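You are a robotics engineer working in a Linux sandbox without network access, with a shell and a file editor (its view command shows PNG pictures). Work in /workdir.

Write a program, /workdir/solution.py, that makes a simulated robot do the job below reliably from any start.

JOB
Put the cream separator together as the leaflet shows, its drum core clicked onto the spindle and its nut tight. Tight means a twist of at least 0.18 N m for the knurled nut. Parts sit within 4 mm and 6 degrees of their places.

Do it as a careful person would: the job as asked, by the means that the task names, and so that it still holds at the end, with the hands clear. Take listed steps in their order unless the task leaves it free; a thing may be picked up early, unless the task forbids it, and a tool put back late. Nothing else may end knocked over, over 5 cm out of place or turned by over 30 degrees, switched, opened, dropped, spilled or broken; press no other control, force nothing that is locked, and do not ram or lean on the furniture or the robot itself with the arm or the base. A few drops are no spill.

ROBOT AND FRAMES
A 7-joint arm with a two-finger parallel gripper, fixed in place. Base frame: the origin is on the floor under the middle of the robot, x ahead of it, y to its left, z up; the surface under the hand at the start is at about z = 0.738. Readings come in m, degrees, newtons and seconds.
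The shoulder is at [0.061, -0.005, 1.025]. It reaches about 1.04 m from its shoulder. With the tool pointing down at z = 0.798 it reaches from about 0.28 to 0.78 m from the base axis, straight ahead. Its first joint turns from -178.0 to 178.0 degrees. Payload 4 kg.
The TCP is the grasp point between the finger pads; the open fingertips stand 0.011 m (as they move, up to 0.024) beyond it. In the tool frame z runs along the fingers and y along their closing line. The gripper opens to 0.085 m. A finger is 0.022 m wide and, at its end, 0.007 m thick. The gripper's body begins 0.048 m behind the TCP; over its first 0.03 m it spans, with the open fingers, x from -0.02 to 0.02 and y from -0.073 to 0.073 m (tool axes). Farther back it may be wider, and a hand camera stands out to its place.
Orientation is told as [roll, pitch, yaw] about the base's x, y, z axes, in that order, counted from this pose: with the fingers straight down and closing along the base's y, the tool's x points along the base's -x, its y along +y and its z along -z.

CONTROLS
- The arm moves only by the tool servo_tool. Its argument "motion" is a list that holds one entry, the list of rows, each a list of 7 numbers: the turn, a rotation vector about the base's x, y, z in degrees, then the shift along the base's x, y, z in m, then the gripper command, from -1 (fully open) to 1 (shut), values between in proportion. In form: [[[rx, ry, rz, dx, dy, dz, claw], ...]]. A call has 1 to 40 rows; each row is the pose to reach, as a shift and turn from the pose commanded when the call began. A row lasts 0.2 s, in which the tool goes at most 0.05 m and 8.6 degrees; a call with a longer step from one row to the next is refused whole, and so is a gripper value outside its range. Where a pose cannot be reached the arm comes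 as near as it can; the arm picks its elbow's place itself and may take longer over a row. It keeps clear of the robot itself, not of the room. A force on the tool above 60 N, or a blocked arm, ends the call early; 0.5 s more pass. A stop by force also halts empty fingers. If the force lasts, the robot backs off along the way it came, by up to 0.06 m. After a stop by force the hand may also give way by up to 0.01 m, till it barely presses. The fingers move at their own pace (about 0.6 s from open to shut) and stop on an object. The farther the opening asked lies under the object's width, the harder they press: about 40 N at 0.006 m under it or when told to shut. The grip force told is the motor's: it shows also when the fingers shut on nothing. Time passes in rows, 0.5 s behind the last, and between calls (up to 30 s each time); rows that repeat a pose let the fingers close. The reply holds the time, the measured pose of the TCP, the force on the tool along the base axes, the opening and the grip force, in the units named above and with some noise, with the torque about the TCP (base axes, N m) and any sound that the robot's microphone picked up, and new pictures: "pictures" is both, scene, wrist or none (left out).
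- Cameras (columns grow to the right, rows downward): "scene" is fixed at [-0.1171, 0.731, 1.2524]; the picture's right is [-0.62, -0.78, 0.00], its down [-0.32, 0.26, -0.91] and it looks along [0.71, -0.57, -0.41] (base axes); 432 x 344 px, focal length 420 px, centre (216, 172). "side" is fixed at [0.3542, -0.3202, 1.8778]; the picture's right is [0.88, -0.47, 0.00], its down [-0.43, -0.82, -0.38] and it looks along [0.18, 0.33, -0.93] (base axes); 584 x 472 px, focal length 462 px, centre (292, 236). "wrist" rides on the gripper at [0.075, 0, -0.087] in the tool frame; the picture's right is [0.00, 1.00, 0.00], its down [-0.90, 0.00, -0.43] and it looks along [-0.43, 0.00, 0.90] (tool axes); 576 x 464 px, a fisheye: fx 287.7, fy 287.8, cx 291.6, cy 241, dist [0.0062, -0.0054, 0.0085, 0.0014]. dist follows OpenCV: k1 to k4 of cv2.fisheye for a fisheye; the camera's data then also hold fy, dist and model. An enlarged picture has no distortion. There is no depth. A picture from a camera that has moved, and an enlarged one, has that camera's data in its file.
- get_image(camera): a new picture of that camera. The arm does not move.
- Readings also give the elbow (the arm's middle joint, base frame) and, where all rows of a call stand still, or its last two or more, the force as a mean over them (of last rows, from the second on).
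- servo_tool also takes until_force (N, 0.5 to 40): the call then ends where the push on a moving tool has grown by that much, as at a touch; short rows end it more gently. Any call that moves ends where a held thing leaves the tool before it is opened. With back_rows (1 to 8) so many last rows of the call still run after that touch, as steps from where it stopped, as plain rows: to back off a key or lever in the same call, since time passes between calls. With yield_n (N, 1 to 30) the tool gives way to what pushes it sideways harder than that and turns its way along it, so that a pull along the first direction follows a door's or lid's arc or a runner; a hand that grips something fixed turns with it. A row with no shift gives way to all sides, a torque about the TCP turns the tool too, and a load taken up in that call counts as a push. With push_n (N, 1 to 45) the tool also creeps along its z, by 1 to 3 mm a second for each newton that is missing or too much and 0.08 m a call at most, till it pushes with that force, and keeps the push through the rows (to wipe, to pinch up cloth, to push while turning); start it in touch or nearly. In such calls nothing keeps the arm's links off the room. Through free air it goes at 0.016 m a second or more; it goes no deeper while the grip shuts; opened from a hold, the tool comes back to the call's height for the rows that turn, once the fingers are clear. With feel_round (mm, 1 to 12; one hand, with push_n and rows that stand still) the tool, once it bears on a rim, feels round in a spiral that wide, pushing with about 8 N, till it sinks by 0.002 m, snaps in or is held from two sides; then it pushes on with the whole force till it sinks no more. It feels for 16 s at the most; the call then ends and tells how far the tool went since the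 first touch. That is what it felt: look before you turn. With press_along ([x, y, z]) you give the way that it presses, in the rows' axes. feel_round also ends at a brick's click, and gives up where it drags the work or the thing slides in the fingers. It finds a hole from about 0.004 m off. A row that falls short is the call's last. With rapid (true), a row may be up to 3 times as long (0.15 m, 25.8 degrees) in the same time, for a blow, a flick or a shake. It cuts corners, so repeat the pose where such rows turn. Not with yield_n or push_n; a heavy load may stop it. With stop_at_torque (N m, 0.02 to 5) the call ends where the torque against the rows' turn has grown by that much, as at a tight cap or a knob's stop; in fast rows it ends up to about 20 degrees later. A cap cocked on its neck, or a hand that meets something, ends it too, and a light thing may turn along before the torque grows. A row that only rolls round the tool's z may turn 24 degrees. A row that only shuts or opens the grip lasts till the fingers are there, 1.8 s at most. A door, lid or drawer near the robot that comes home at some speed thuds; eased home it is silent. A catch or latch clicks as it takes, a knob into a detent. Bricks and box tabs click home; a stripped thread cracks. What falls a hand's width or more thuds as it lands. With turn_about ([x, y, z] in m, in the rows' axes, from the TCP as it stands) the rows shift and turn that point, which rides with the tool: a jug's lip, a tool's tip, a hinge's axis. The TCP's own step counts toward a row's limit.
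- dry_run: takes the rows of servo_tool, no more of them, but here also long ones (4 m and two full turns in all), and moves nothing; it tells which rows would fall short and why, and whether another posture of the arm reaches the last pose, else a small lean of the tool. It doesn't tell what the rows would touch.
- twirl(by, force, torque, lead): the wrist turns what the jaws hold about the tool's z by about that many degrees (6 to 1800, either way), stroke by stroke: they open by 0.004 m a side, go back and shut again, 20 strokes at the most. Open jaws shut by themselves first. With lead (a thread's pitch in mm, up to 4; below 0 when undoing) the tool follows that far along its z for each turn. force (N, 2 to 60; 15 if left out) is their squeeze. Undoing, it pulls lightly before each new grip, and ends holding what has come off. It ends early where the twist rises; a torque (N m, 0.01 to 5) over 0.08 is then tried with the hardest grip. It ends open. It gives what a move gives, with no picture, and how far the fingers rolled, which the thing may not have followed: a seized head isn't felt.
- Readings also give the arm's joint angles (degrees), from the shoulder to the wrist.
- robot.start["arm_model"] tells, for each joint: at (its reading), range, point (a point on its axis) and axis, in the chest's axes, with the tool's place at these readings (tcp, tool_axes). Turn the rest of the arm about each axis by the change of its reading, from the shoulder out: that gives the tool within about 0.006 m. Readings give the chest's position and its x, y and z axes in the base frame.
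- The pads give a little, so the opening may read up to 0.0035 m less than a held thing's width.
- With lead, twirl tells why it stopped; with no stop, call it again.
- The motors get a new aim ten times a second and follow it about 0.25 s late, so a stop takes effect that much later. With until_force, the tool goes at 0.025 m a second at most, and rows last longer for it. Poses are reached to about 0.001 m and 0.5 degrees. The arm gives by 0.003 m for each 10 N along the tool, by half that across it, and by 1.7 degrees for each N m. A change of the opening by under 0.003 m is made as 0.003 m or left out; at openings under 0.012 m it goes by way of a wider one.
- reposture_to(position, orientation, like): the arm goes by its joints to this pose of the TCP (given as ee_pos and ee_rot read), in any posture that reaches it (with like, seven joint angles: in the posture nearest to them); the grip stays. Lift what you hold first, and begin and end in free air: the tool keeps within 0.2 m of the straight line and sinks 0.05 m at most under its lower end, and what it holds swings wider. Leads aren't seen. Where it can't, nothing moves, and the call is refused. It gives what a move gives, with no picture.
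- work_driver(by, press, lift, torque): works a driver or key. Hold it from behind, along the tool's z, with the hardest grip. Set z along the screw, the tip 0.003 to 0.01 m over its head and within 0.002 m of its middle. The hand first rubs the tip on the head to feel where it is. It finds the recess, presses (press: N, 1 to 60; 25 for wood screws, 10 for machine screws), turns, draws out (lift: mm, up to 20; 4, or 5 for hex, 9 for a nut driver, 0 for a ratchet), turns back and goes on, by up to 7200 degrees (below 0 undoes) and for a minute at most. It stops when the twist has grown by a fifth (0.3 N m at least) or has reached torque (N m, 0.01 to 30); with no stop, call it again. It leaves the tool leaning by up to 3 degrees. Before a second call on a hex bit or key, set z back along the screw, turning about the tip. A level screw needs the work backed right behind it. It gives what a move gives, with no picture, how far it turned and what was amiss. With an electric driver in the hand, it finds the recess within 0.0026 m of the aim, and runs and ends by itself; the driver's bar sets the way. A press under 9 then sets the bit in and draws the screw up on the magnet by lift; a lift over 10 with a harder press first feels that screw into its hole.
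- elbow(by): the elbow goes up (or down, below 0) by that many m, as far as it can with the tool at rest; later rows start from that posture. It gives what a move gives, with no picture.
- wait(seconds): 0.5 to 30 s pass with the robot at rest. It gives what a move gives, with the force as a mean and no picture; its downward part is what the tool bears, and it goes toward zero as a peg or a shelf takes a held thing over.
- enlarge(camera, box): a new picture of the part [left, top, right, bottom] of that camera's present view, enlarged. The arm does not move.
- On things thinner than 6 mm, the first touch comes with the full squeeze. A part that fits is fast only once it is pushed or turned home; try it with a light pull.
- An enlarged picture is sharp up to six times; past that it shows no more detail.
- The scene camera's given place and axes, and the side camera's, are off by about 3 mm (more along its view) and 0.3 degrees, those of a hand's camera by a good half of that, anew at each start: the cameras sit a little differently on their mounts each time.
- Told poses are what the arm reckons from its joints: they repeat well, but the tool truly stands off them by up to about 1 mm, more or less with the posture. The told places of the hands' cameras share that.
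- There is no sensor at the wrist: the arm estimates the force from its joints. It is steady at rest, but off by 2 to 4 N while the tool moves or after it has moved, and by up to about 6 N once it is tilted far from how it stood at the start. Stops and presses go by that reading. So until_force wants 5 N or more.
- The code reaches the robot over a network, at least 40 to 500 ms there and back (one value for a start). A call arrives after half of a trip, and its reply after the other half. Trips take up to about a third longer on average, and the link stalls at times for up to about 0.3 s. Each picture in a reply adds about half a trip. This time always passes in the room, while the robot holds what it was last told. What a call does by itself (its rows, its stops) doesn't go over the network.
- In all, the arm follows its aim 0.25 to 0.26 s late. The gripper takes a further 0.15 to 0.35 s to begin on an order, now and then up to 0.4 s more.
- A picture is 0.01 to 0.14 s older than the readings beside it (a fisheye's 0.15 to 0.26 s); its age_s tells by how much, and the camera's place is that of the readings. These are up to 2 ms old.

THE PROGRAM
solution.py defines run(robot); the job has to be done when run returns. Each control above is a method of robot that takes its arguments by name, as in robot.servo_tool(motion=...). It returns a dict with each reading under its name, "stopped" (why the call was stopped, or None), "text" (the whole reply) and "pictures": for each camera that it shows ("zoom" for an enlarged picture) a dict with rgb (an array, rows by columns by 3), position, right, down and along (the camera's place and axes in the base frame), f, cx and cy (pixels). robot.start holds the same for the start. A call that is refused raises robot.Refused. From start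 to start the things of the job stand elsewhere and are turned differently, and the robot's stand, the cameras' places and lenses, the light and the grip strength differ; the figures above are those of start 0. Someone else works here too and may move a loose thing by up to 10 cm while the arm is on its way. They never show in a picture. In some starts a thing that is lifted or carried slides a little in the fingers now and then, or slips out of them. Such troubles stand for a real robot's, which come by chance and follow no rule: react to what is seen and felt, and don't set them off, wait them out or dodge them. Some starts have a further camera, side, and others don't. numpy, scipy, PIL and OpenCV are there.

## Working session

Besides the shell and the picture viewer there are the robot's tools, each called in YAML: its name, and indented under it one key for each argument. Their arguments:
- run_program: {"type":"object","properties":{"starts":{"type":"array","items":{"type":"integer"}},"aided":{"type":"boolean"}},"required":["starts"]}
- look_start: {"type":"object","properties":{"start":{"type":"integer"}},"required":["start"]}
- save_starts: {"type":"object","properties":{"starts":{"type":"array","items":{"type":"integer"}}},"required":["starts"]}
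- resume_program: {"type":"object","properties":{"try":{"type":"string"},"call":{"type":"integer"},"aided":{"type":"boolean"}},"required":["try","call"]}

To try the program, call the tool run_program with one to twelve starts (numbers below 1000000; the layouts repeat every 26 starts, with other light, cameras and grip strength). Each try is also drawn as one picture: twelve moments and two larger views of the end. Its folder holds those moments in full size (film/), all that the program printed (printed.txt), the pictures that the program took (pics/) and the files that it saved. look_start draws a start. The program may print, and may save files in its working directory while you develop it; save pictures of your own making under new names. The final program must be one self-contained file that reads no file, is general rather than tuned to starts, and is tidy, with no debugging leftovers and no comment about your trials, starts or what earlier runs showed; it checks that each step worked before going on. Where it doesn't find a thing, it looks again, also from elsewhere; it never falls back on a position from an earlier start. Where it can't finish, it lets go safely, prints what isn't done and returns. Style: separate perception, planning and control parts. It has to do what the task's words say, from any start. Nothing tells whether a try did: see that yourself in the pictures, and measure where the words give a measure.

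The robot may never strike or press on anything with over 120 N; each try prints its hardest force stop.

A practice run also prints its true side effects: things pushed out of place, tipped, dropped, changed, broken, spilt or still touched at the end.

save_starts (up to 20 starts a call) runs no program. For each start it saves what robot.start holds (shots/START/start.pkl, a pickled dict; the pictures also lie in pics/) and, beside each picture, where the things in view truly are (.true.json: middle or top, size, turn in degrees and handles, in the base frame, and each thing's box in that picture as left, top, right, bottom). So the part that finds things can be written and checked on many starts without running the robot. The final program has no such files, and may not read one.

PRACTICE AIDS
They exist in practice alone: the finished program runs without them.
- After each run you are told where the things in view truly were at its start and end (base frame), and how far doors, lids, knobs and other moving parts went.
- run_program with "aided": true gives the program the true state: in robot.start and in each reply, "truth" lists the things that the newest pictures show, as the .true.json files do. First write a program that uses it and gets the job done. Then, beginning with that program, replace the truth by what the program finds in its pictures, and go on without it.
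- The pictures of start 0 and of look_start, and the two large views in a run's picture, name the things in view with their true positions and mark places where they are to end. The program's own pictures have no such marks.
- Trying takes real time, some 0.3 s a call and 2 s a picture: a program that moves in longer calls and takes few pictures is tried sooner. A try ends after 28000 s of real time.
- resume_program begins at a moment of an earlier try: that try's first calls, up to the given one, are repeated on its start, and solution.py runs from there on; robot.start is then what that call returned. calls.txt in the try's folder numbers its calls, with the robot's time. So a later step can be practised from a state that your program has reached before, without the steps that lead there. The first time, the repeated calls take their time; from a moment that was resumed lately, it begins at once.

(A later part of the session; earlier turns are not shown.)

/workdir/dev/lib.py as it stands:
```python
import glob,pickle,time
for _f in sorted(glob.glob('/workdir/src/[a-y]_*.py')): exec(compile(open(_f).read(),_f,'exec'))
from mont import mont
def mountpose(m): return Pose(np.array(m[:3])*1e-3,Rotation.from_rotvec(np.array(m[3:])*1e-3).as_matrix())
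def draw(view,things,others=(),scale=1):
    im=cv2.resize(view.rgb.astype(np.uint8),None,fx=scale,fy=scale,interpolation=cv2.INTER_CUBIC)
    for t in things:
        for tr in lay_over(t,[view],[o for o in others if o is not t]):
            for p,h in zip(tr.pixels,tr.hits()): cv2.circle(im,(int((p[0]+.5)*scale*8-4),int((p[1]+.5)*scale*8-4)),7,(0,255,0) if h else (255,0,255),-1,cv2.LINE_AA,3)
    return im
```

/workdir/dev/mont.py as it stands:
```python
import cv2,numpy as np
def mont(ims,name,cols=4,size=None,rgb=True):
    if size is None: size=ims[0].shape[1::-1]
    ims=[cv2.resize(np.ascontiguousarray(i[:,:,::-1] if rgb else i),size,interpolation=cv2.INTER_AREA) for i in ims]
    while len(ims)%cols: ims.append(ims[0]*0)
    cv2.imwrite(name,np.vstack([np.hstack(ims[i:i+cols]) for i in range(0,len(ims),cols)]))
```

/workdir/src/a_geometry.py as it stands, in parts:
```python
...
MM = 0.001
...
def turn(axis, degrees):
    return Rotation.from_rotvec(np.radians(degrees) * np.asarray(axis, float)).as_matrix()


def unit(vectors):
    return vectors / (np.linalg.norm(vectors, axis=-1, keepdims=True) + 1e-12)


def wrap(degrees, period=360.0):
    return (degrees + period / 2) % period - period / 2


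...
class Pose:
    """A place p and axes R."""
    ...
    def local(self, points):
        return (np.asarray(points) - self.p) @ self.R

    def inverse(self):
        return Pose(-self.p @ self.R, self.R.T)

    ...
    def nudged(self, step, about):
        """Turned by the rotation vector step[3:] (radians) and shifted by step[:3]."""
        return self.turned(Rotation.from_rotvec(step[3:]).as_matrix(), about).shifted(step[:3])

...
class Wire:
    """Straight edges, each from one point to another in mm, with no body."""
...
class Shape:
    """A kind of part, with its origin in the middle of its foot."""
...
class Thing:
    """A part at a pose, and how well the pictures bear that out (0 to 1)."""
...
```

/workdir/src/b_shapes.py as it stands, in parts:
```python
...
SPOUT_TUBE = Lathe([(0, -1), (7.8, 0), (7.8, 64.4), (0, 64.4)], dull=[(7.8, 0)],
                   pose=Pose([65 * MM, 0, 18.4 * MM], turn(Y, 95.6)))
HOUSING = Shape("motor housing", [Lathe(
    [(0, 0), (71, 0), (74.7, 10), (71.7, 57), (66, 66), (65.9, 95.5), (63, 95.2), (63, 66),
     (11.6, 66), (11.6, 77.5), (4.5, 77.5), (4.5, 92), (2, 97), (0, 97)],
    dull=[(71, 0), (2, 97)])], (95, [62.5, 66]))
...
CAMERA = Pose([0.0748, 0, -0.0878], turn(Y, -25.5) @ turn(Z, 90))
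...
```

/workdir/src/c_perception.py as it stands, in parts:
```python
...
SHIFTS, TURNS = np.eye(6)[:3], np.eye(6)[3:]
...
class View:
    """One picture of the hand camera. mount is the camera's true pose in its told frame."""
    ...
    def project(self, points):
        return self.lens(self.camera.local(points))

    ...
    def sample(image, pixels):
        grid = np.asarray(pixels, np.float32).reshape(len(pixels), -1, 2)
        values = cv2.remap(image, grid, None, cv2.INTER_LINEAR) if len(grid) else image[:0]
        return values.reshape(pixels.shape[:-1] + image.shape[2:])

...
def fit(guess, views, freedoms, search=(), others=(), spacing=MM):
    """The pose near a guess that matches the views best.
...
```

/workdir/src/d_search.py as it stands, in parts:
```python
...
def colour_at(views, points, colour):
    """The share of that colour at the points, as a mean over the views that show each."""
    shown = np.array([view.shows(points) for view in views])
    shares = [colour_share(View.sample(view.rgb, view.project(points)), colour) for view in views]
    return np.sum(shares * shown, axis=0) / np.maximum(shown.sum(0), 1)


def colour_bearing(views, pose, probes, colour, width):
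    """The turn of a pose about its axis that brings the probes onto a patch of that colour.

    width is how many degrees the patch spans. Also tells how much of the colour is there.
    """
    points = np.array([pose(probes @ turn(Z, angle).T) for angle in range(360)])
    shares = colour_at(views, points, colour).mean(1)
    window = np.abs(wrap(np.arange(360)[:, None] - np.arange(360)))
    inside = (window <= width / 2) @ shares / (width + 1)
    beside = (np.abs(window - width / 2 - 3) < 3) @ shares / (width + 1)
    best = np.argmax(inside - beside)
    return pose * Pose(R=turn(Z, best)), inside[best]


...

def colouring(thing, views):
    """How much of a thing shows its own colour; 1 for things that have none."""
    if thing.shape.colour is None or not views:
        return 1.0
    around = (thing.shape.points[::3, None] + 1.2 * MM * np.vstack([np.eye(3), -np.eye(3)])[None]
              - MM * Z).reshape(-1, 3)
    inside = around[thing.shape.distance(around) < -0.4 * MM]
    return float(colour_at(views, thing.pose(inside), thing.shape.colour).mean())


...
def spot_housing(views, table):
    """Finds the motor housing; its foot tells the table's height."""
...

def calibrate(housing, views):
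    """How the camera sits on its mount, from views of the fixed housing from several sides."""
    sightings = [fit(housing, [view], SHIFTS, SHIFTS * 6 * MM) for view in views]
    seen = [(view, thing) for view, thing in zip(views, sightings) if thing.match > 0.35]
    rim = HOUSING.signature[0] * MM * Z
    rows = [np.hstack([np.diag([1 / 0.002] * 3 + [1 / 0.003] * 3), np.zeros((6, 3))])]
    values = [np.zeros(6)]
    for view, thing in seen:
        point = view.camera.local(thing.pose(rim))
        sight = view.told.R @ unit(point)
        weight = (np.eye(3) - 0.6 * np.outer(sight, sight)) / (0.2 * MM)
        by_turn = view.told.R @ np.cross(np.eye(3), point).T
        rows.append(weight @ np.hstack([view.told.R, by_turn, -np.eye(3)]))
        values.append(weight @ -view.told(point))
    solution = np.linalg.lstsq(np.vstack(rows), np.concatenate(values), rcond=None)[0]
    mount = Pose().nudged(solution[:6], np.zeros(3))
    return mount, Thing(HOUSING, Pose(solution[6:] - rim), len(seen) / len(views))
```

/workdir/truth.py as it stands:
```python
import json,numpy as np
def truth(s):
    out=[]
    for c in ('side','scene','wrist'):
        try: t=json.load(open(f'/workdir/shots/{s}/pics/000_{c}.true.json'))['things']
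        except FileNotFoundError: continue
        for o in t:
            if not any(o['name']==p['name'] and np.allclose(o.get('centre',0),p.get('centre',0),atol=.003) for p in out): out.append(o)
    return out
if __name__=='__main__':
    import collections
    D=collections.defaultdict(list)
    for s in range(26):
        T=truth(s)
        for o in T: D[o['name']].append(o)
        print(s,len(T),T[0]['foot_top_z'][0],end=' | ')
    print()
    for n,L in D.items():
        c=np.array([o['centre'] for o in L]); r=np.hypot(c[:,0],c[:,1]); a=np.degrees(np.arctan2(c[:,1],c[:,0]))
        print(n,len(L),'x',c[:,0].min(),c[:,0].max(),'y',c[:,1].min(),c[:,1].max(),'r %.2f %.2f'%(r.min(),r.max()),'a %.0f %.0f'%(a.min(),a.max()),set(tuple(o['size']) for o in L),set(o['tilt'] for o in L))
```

View /workdir/my/leaf.png

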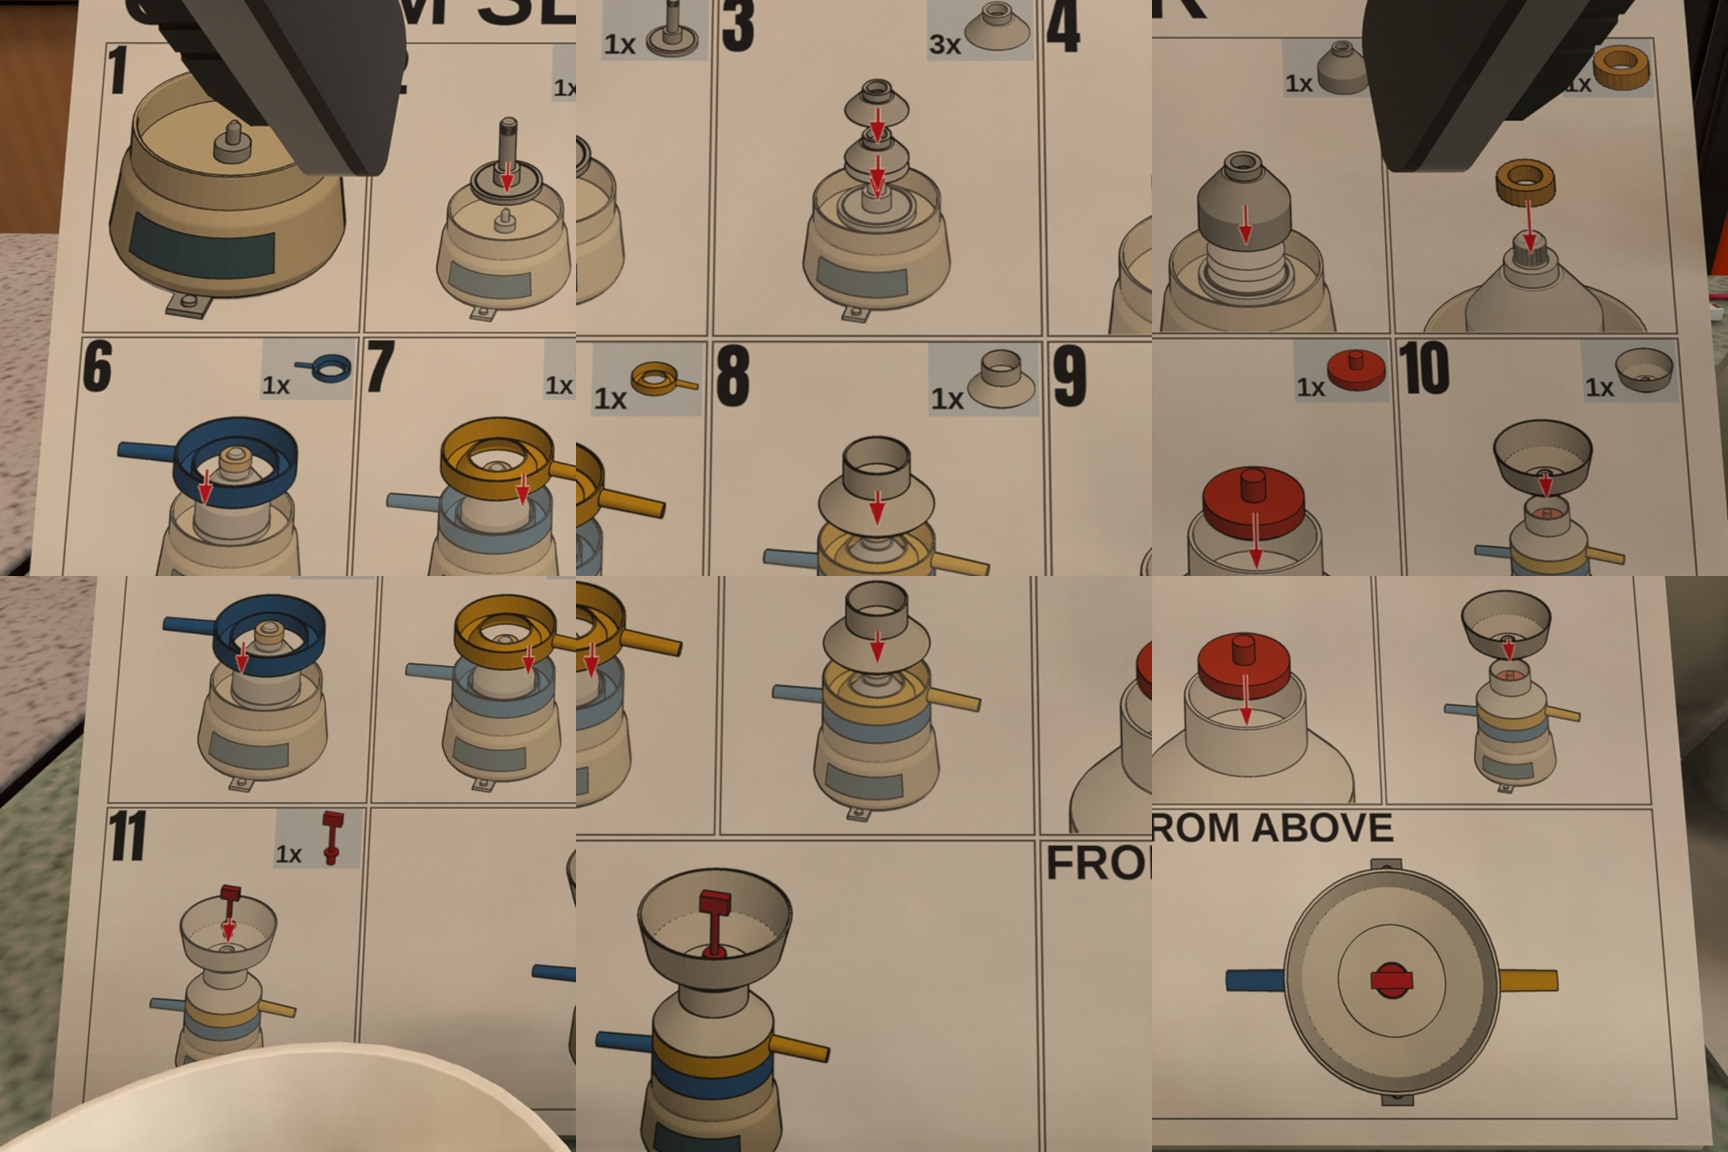

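View /workdir/my/parts0.jpg

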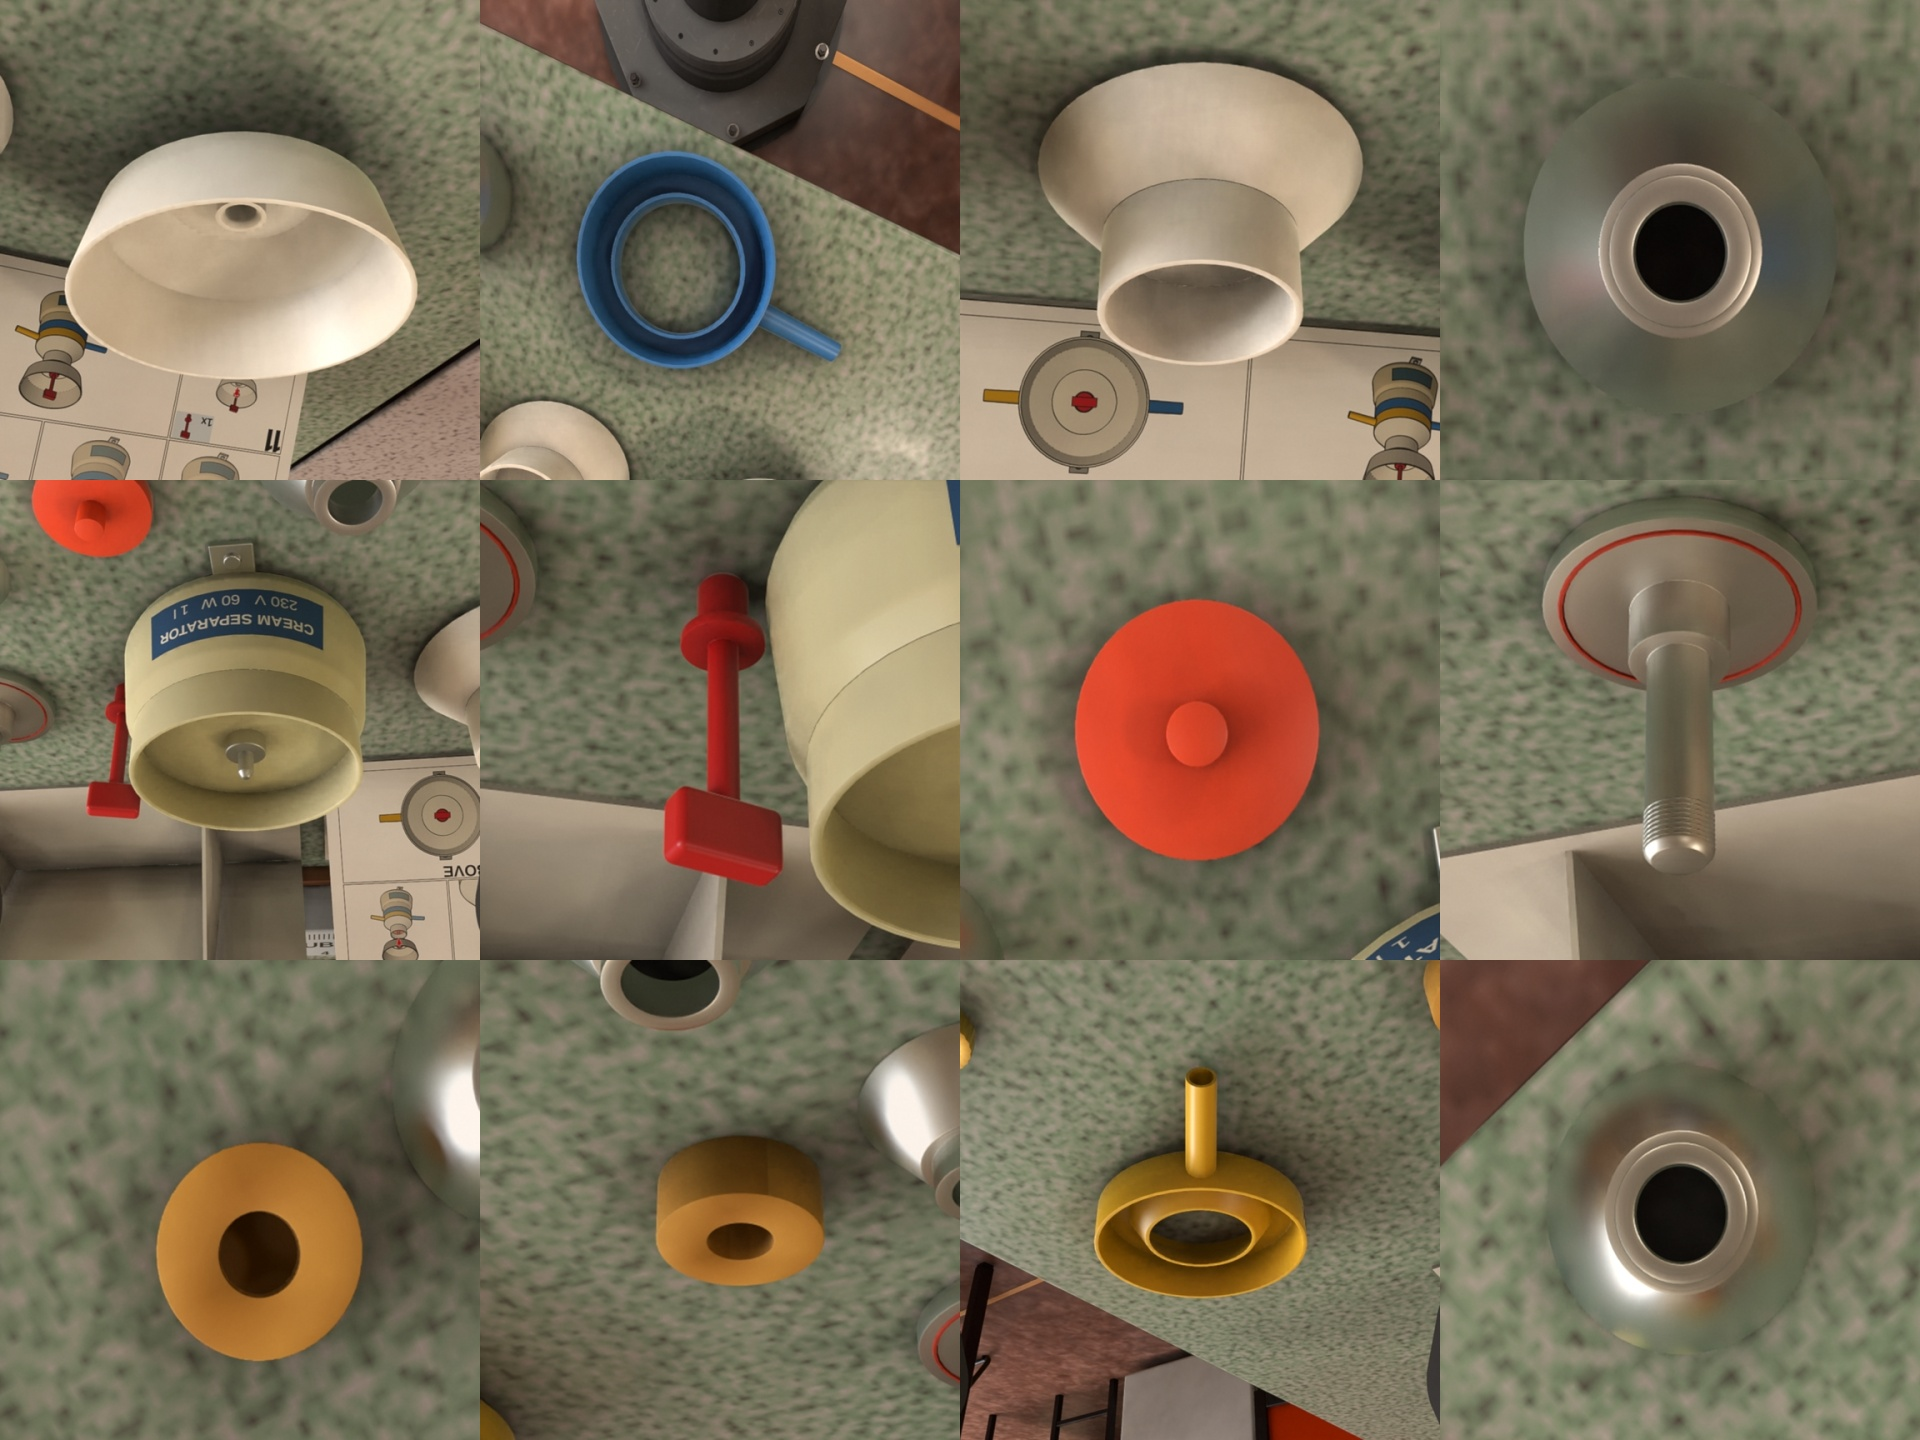

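View /workdir/my/parts1.jpg

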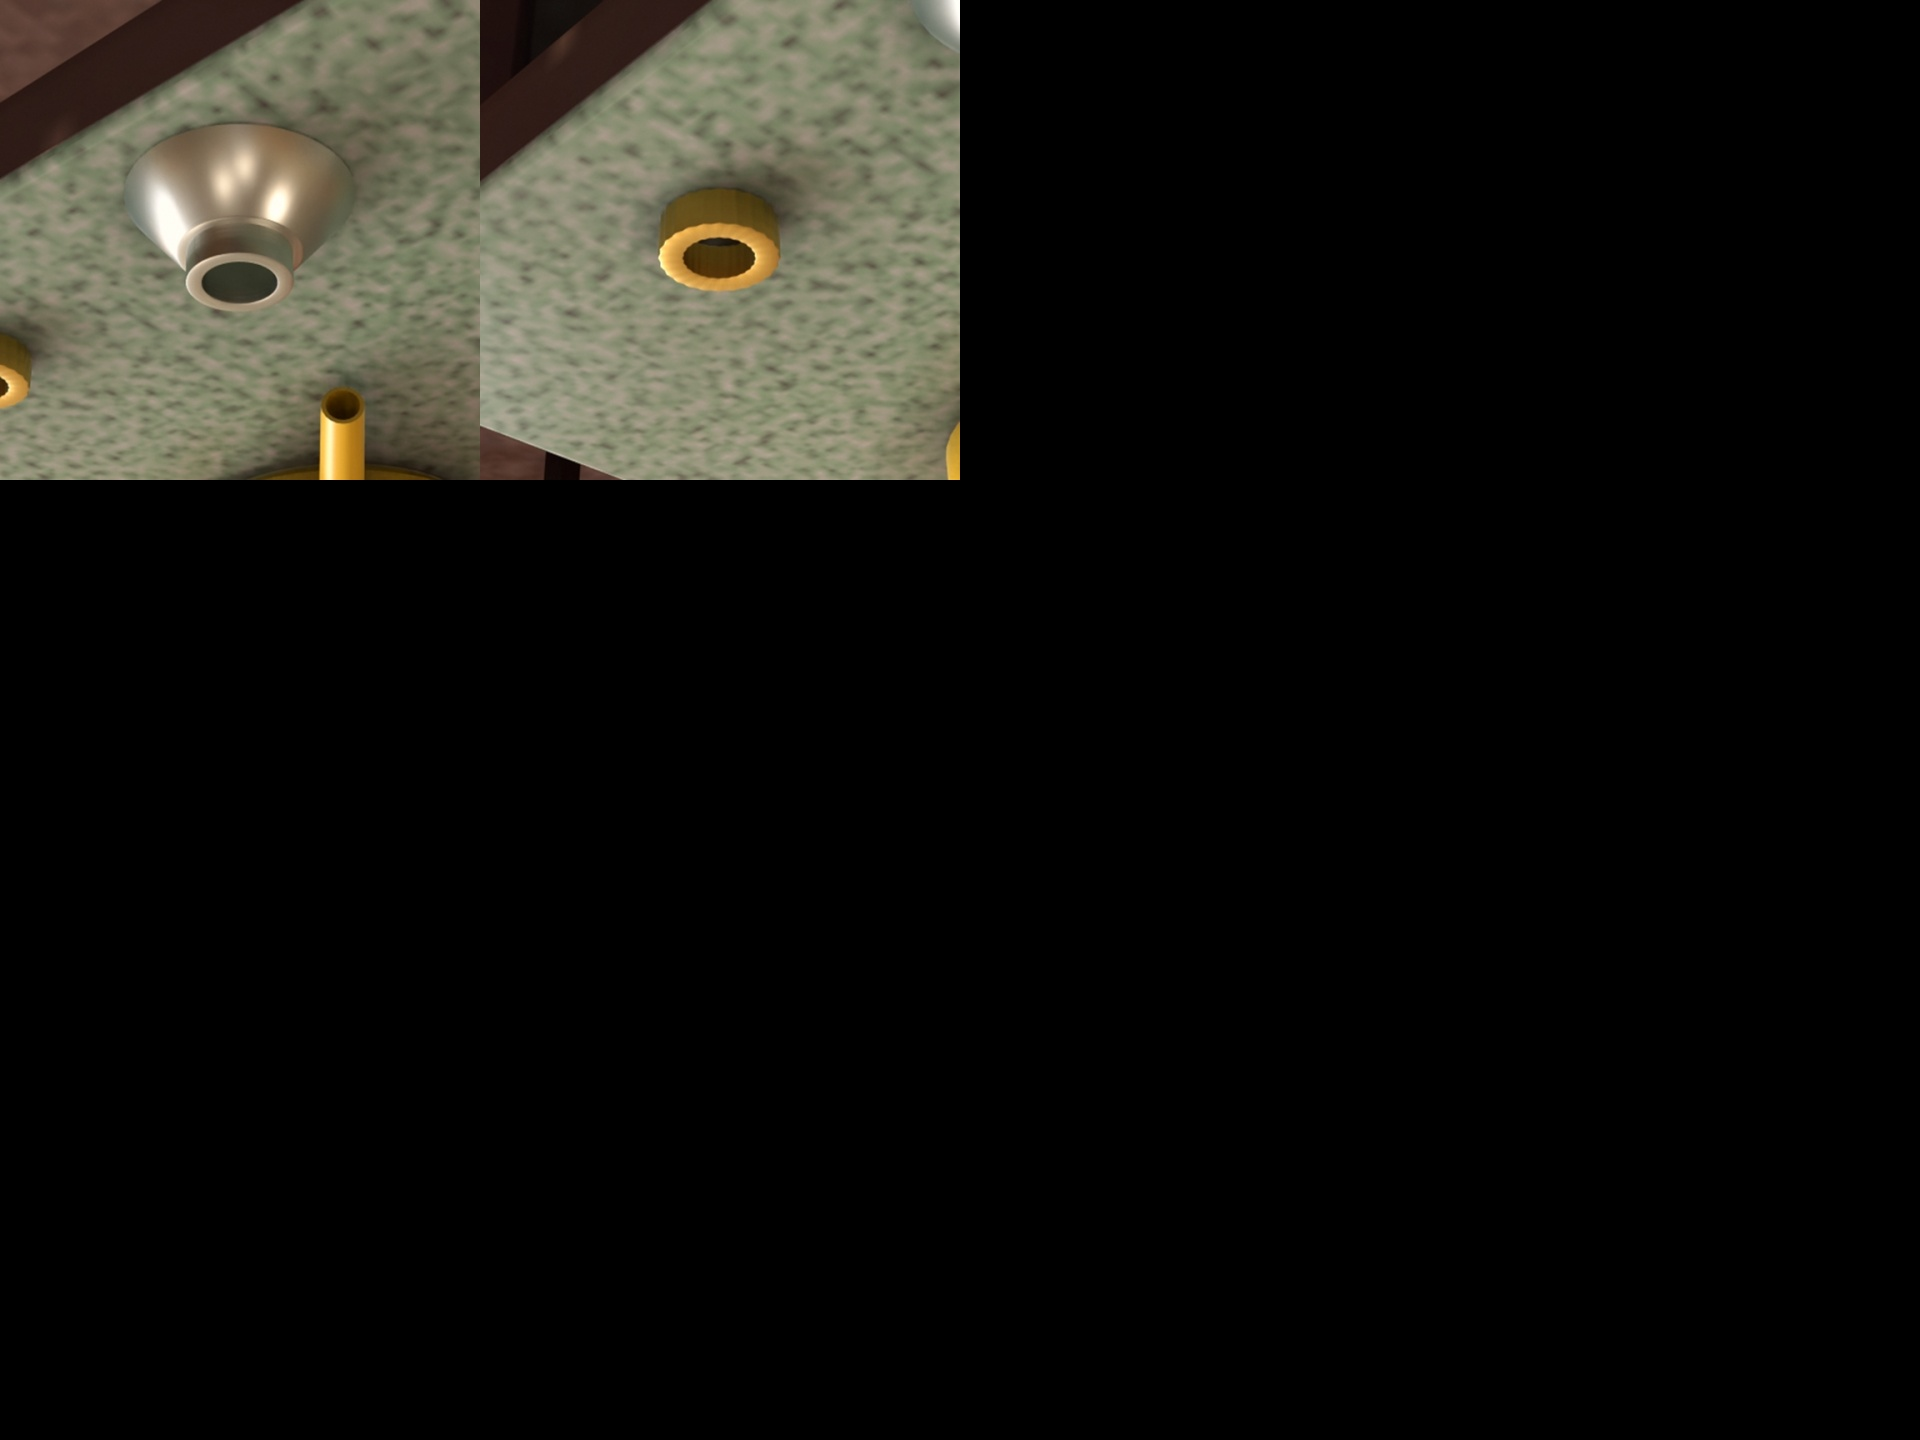

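```bash
cd /workdir && python3 - <<'E'
import re
p='src/b_shapes.py'; s=open(p).read()
s=s.rstrip('\n')+'''
PAD_EDGES = [((11, 49.2, -24), (11, 49.2, 5)), ((-11.1, 42.7, -20), (-11.1, 42.7, 5)),
             ((9.2, 43.5, 10), (9.2, 48.5, 10)), ((11, 43.5, -26.7), (11, 48.5, -26.7)),
             ((-6, 42.7, 11), (6, 42.7, 11))]
OPEN_PADS = Shape("open pads", [Wire(np.array(PAD_EDGES) * [1, side, 1]) for side in (-1, 1)])


'''
open(p,'w').write(s)
p='src/d_search.py'; s=open(p).read()
s=s[:s.index('def calibrate')]+'''def calibrate(housing, views, pad_view):
    """How the camera sits on its mount, and where the housing stands.

    views show the housing, which is fixed, from several sides; pad_view shows the open fingers.
    """
    rows = [np.hstack([np.diag([1 / 0.002] * 3 + [1 / 0.003] * 3), np.zeros((6, 3))])]
    values = [np.zeros(6)]

    def note(view, seen, known=None):
        point = view.camera.local(seen)
        sight = view.told.R @ unit(point)
        weight = (np.eye(3) - 0.6 * np.outer(sight, sight)) / (0.3 * MM)
        by_turn = view.told.R @ np.cross(np.eye(3), point).T
        rows.append(weight @ np.hstack([view.told.R, by_turn, -np.eye(3) * (known is None)]))
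        values.append(weight @ ((0 if known is None else known) - view.told(point)))

    hand = pad_view.told * CAMERA.inverse()
    pad_view.clear[:] = 1
    search = pad_view.told.R.T @ SHIFTS * np.array([[5], [5], [10]]) * MM
    pads = fit(Thing(OPEN_PADS, hand), [pad_view], SHIFTS, search, spacing=0.6 * MM)
    if pads.match > 0.7:
        note(pad_view, pads.pose.p, hand.p)
    rim = HOUSING.signature[0] * MM * Z
    sightings = [fit(housing, [view], SHIFTS, SHIFTS * 7 * MM) for view in views]
    seen = [(view, thing) for view, thing in zip(views, sightings) if thing.match > 0.35]
    for view, thing in seen:
        note(view, thing.pose(rim))
    solution = np.linalg.lstsq(np.vstack(rows), np.concatenate(values), rcond=None)[0]
    mount = Pose().nudged(solution[:6], np.zeros(3))
    return mount, Thing(HOUSING, Pose(solution[6:] - rim), len(seen) / len(views))


'''
a=s.index('def colour_bearing'); b=s.index('def colouring')
s=s[:a]+'''def swept(pose, probes):
    """The probes, turned about the pose's axis degree by degree."""
    return np.array([pose(probes @ turn(Z, angle).T) for angle in range(360)])


def patch_middle(values, width):
    """The angle at which a patch of that many degrees stands out most from what lies beside it."""
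    apart = np.abs(wrap(np.arange(360)[:, None] - np.arange(360))) - width / 2
    contrast = -np.sign(apart) * np.clip(1 - np.abs(apart) / 12, 0, 1) @ values / 12
    return np.argmax(contrast), contrast.max()


def face_housing(view, housing):
    """Turns the housing's x axis to the middle of its dark blue label."""
    probes = np.array([(74.1, 0, 21), (73.5, 0, 32.5), (72.6, 0, 46.5)]) * MM
    points = swept(housing.pose, probes)
    facing = unit(points - housing.pose.p)[..., :2] @ unit((view.camera.p - housing.pose.p)[:2])
    red, _, blue = np.moveaxis(View.sample(view.rgb, view.project(points)), -1, 0)
    blueness = np.log((blue + 10) / (red + 10))
    plain = np.percentile(blueness[facing > 0.3], 15)
    angle, contrast = patch_middle(((blueness - plain) * (facing > 0.3)).mean(1), 80)
    return Thing(HOUSING, housing.pose * Pose(R=turn(Z, angle)), contrast)


def aim_tube(views, spout):
    """Turns a spout's x axis to its tube."""
    points = swept(spout.pose, SPOUT_TUBE.pose(np.arange(15, 60, 5)[:, None] * MM * Z))
    angle, _ = patch_middle(colour_at(views, points, spout.shape.colour).mean(1), 10)
    return Thing(spout.shape, spout.pose * Pose(R=turn(Z, angle)))


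'''+s[b:]
open(p,'w').write(s)
E
cat > dev/det.py <<'E'
from lib import *
import sys; sys.path.append('..')
from truth import truth
ims=[]
for s in (0,9,18,3,12,13):
    L=pickle.load(open(f'../runs/009_start{s}/log.pkl','rb')); T=truth(s)
    A=[View(p,.085,Pose()) for p in L]
    h=spot_housing(A[:2],.74)
    m,h=calibrate(h,A[11:],A[7]); print(s,np.round(m.p*1e3,2),np.round(Rotation.from_matrix(m.R).as_rotvec()*1e3,1),np.round(h.pose.p*1e3,1),h.match,T[0]['foot_top_z'][0])
    for v in A: v.camera=v.told*m
    h=face_housing(A[2],h); print(h.pose.yaw,h.match)
    im=A[2].rgb.astype(np.uint8).copy()
    for p in [turn(Z,a)@np.array([r,0,z]) for a in (-40,0,40) for r,z in ((74.1,21),(72.6,46.5))]+[(85,0,3)]:
        cv2.circle(im,tuple(A[2].project(h.pose(np.array(p)*MM)).round().astype(int).tolist()),2,(255,0,0),-1)
    ims.append(im)
    pickle.dump((m.p,m.R,h.pose.p,h.pose.R),open(f'../runs/009_start{s}/cal.pkl','wb'))
mont(ims,'../my/t.jpg',3,(480,480))
E
cd dev && time python3 det.py
```

```text
0 [0.54 0.92 0.1 ] [-0.5 -0.   2.1] [656.5  89.4 737.7] 1.0 0.738
-167.0 0.7689721521205178
9 [ 0.28 -1.14  5.05] [ 1.7 -0.6  1.3] [591.9 262.2 745.6] 1.0 0.746
-139.0 0.37475975584351956
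18 [-0.11  0.05  2.65] [1.8 1.8 1.8] [481.3 329.  743.9] 1.0 0.745
-131.0 0.30055936046604376
3 [-0.75 -0.37  1.69] [1.9 1.  0.1] [677.9 108.1 742.9] 1.0 0.743
-148.0 0.5636255397435486
12 [-0.41  0.28  2.81] [-1.2  0.4  1.3] [417.  529.8 731.1] 1.0 0.733
-135.0 0.11021556071419684
13 [-0.26  0.62 -1.  ] [0.3 4.3 1.9] [646.4 262.4 740.8] 1.0 0.741
-148.0 0.6710387694442438
real	0m13.263s
user	0m12.565s
sys	0m0.436s
```

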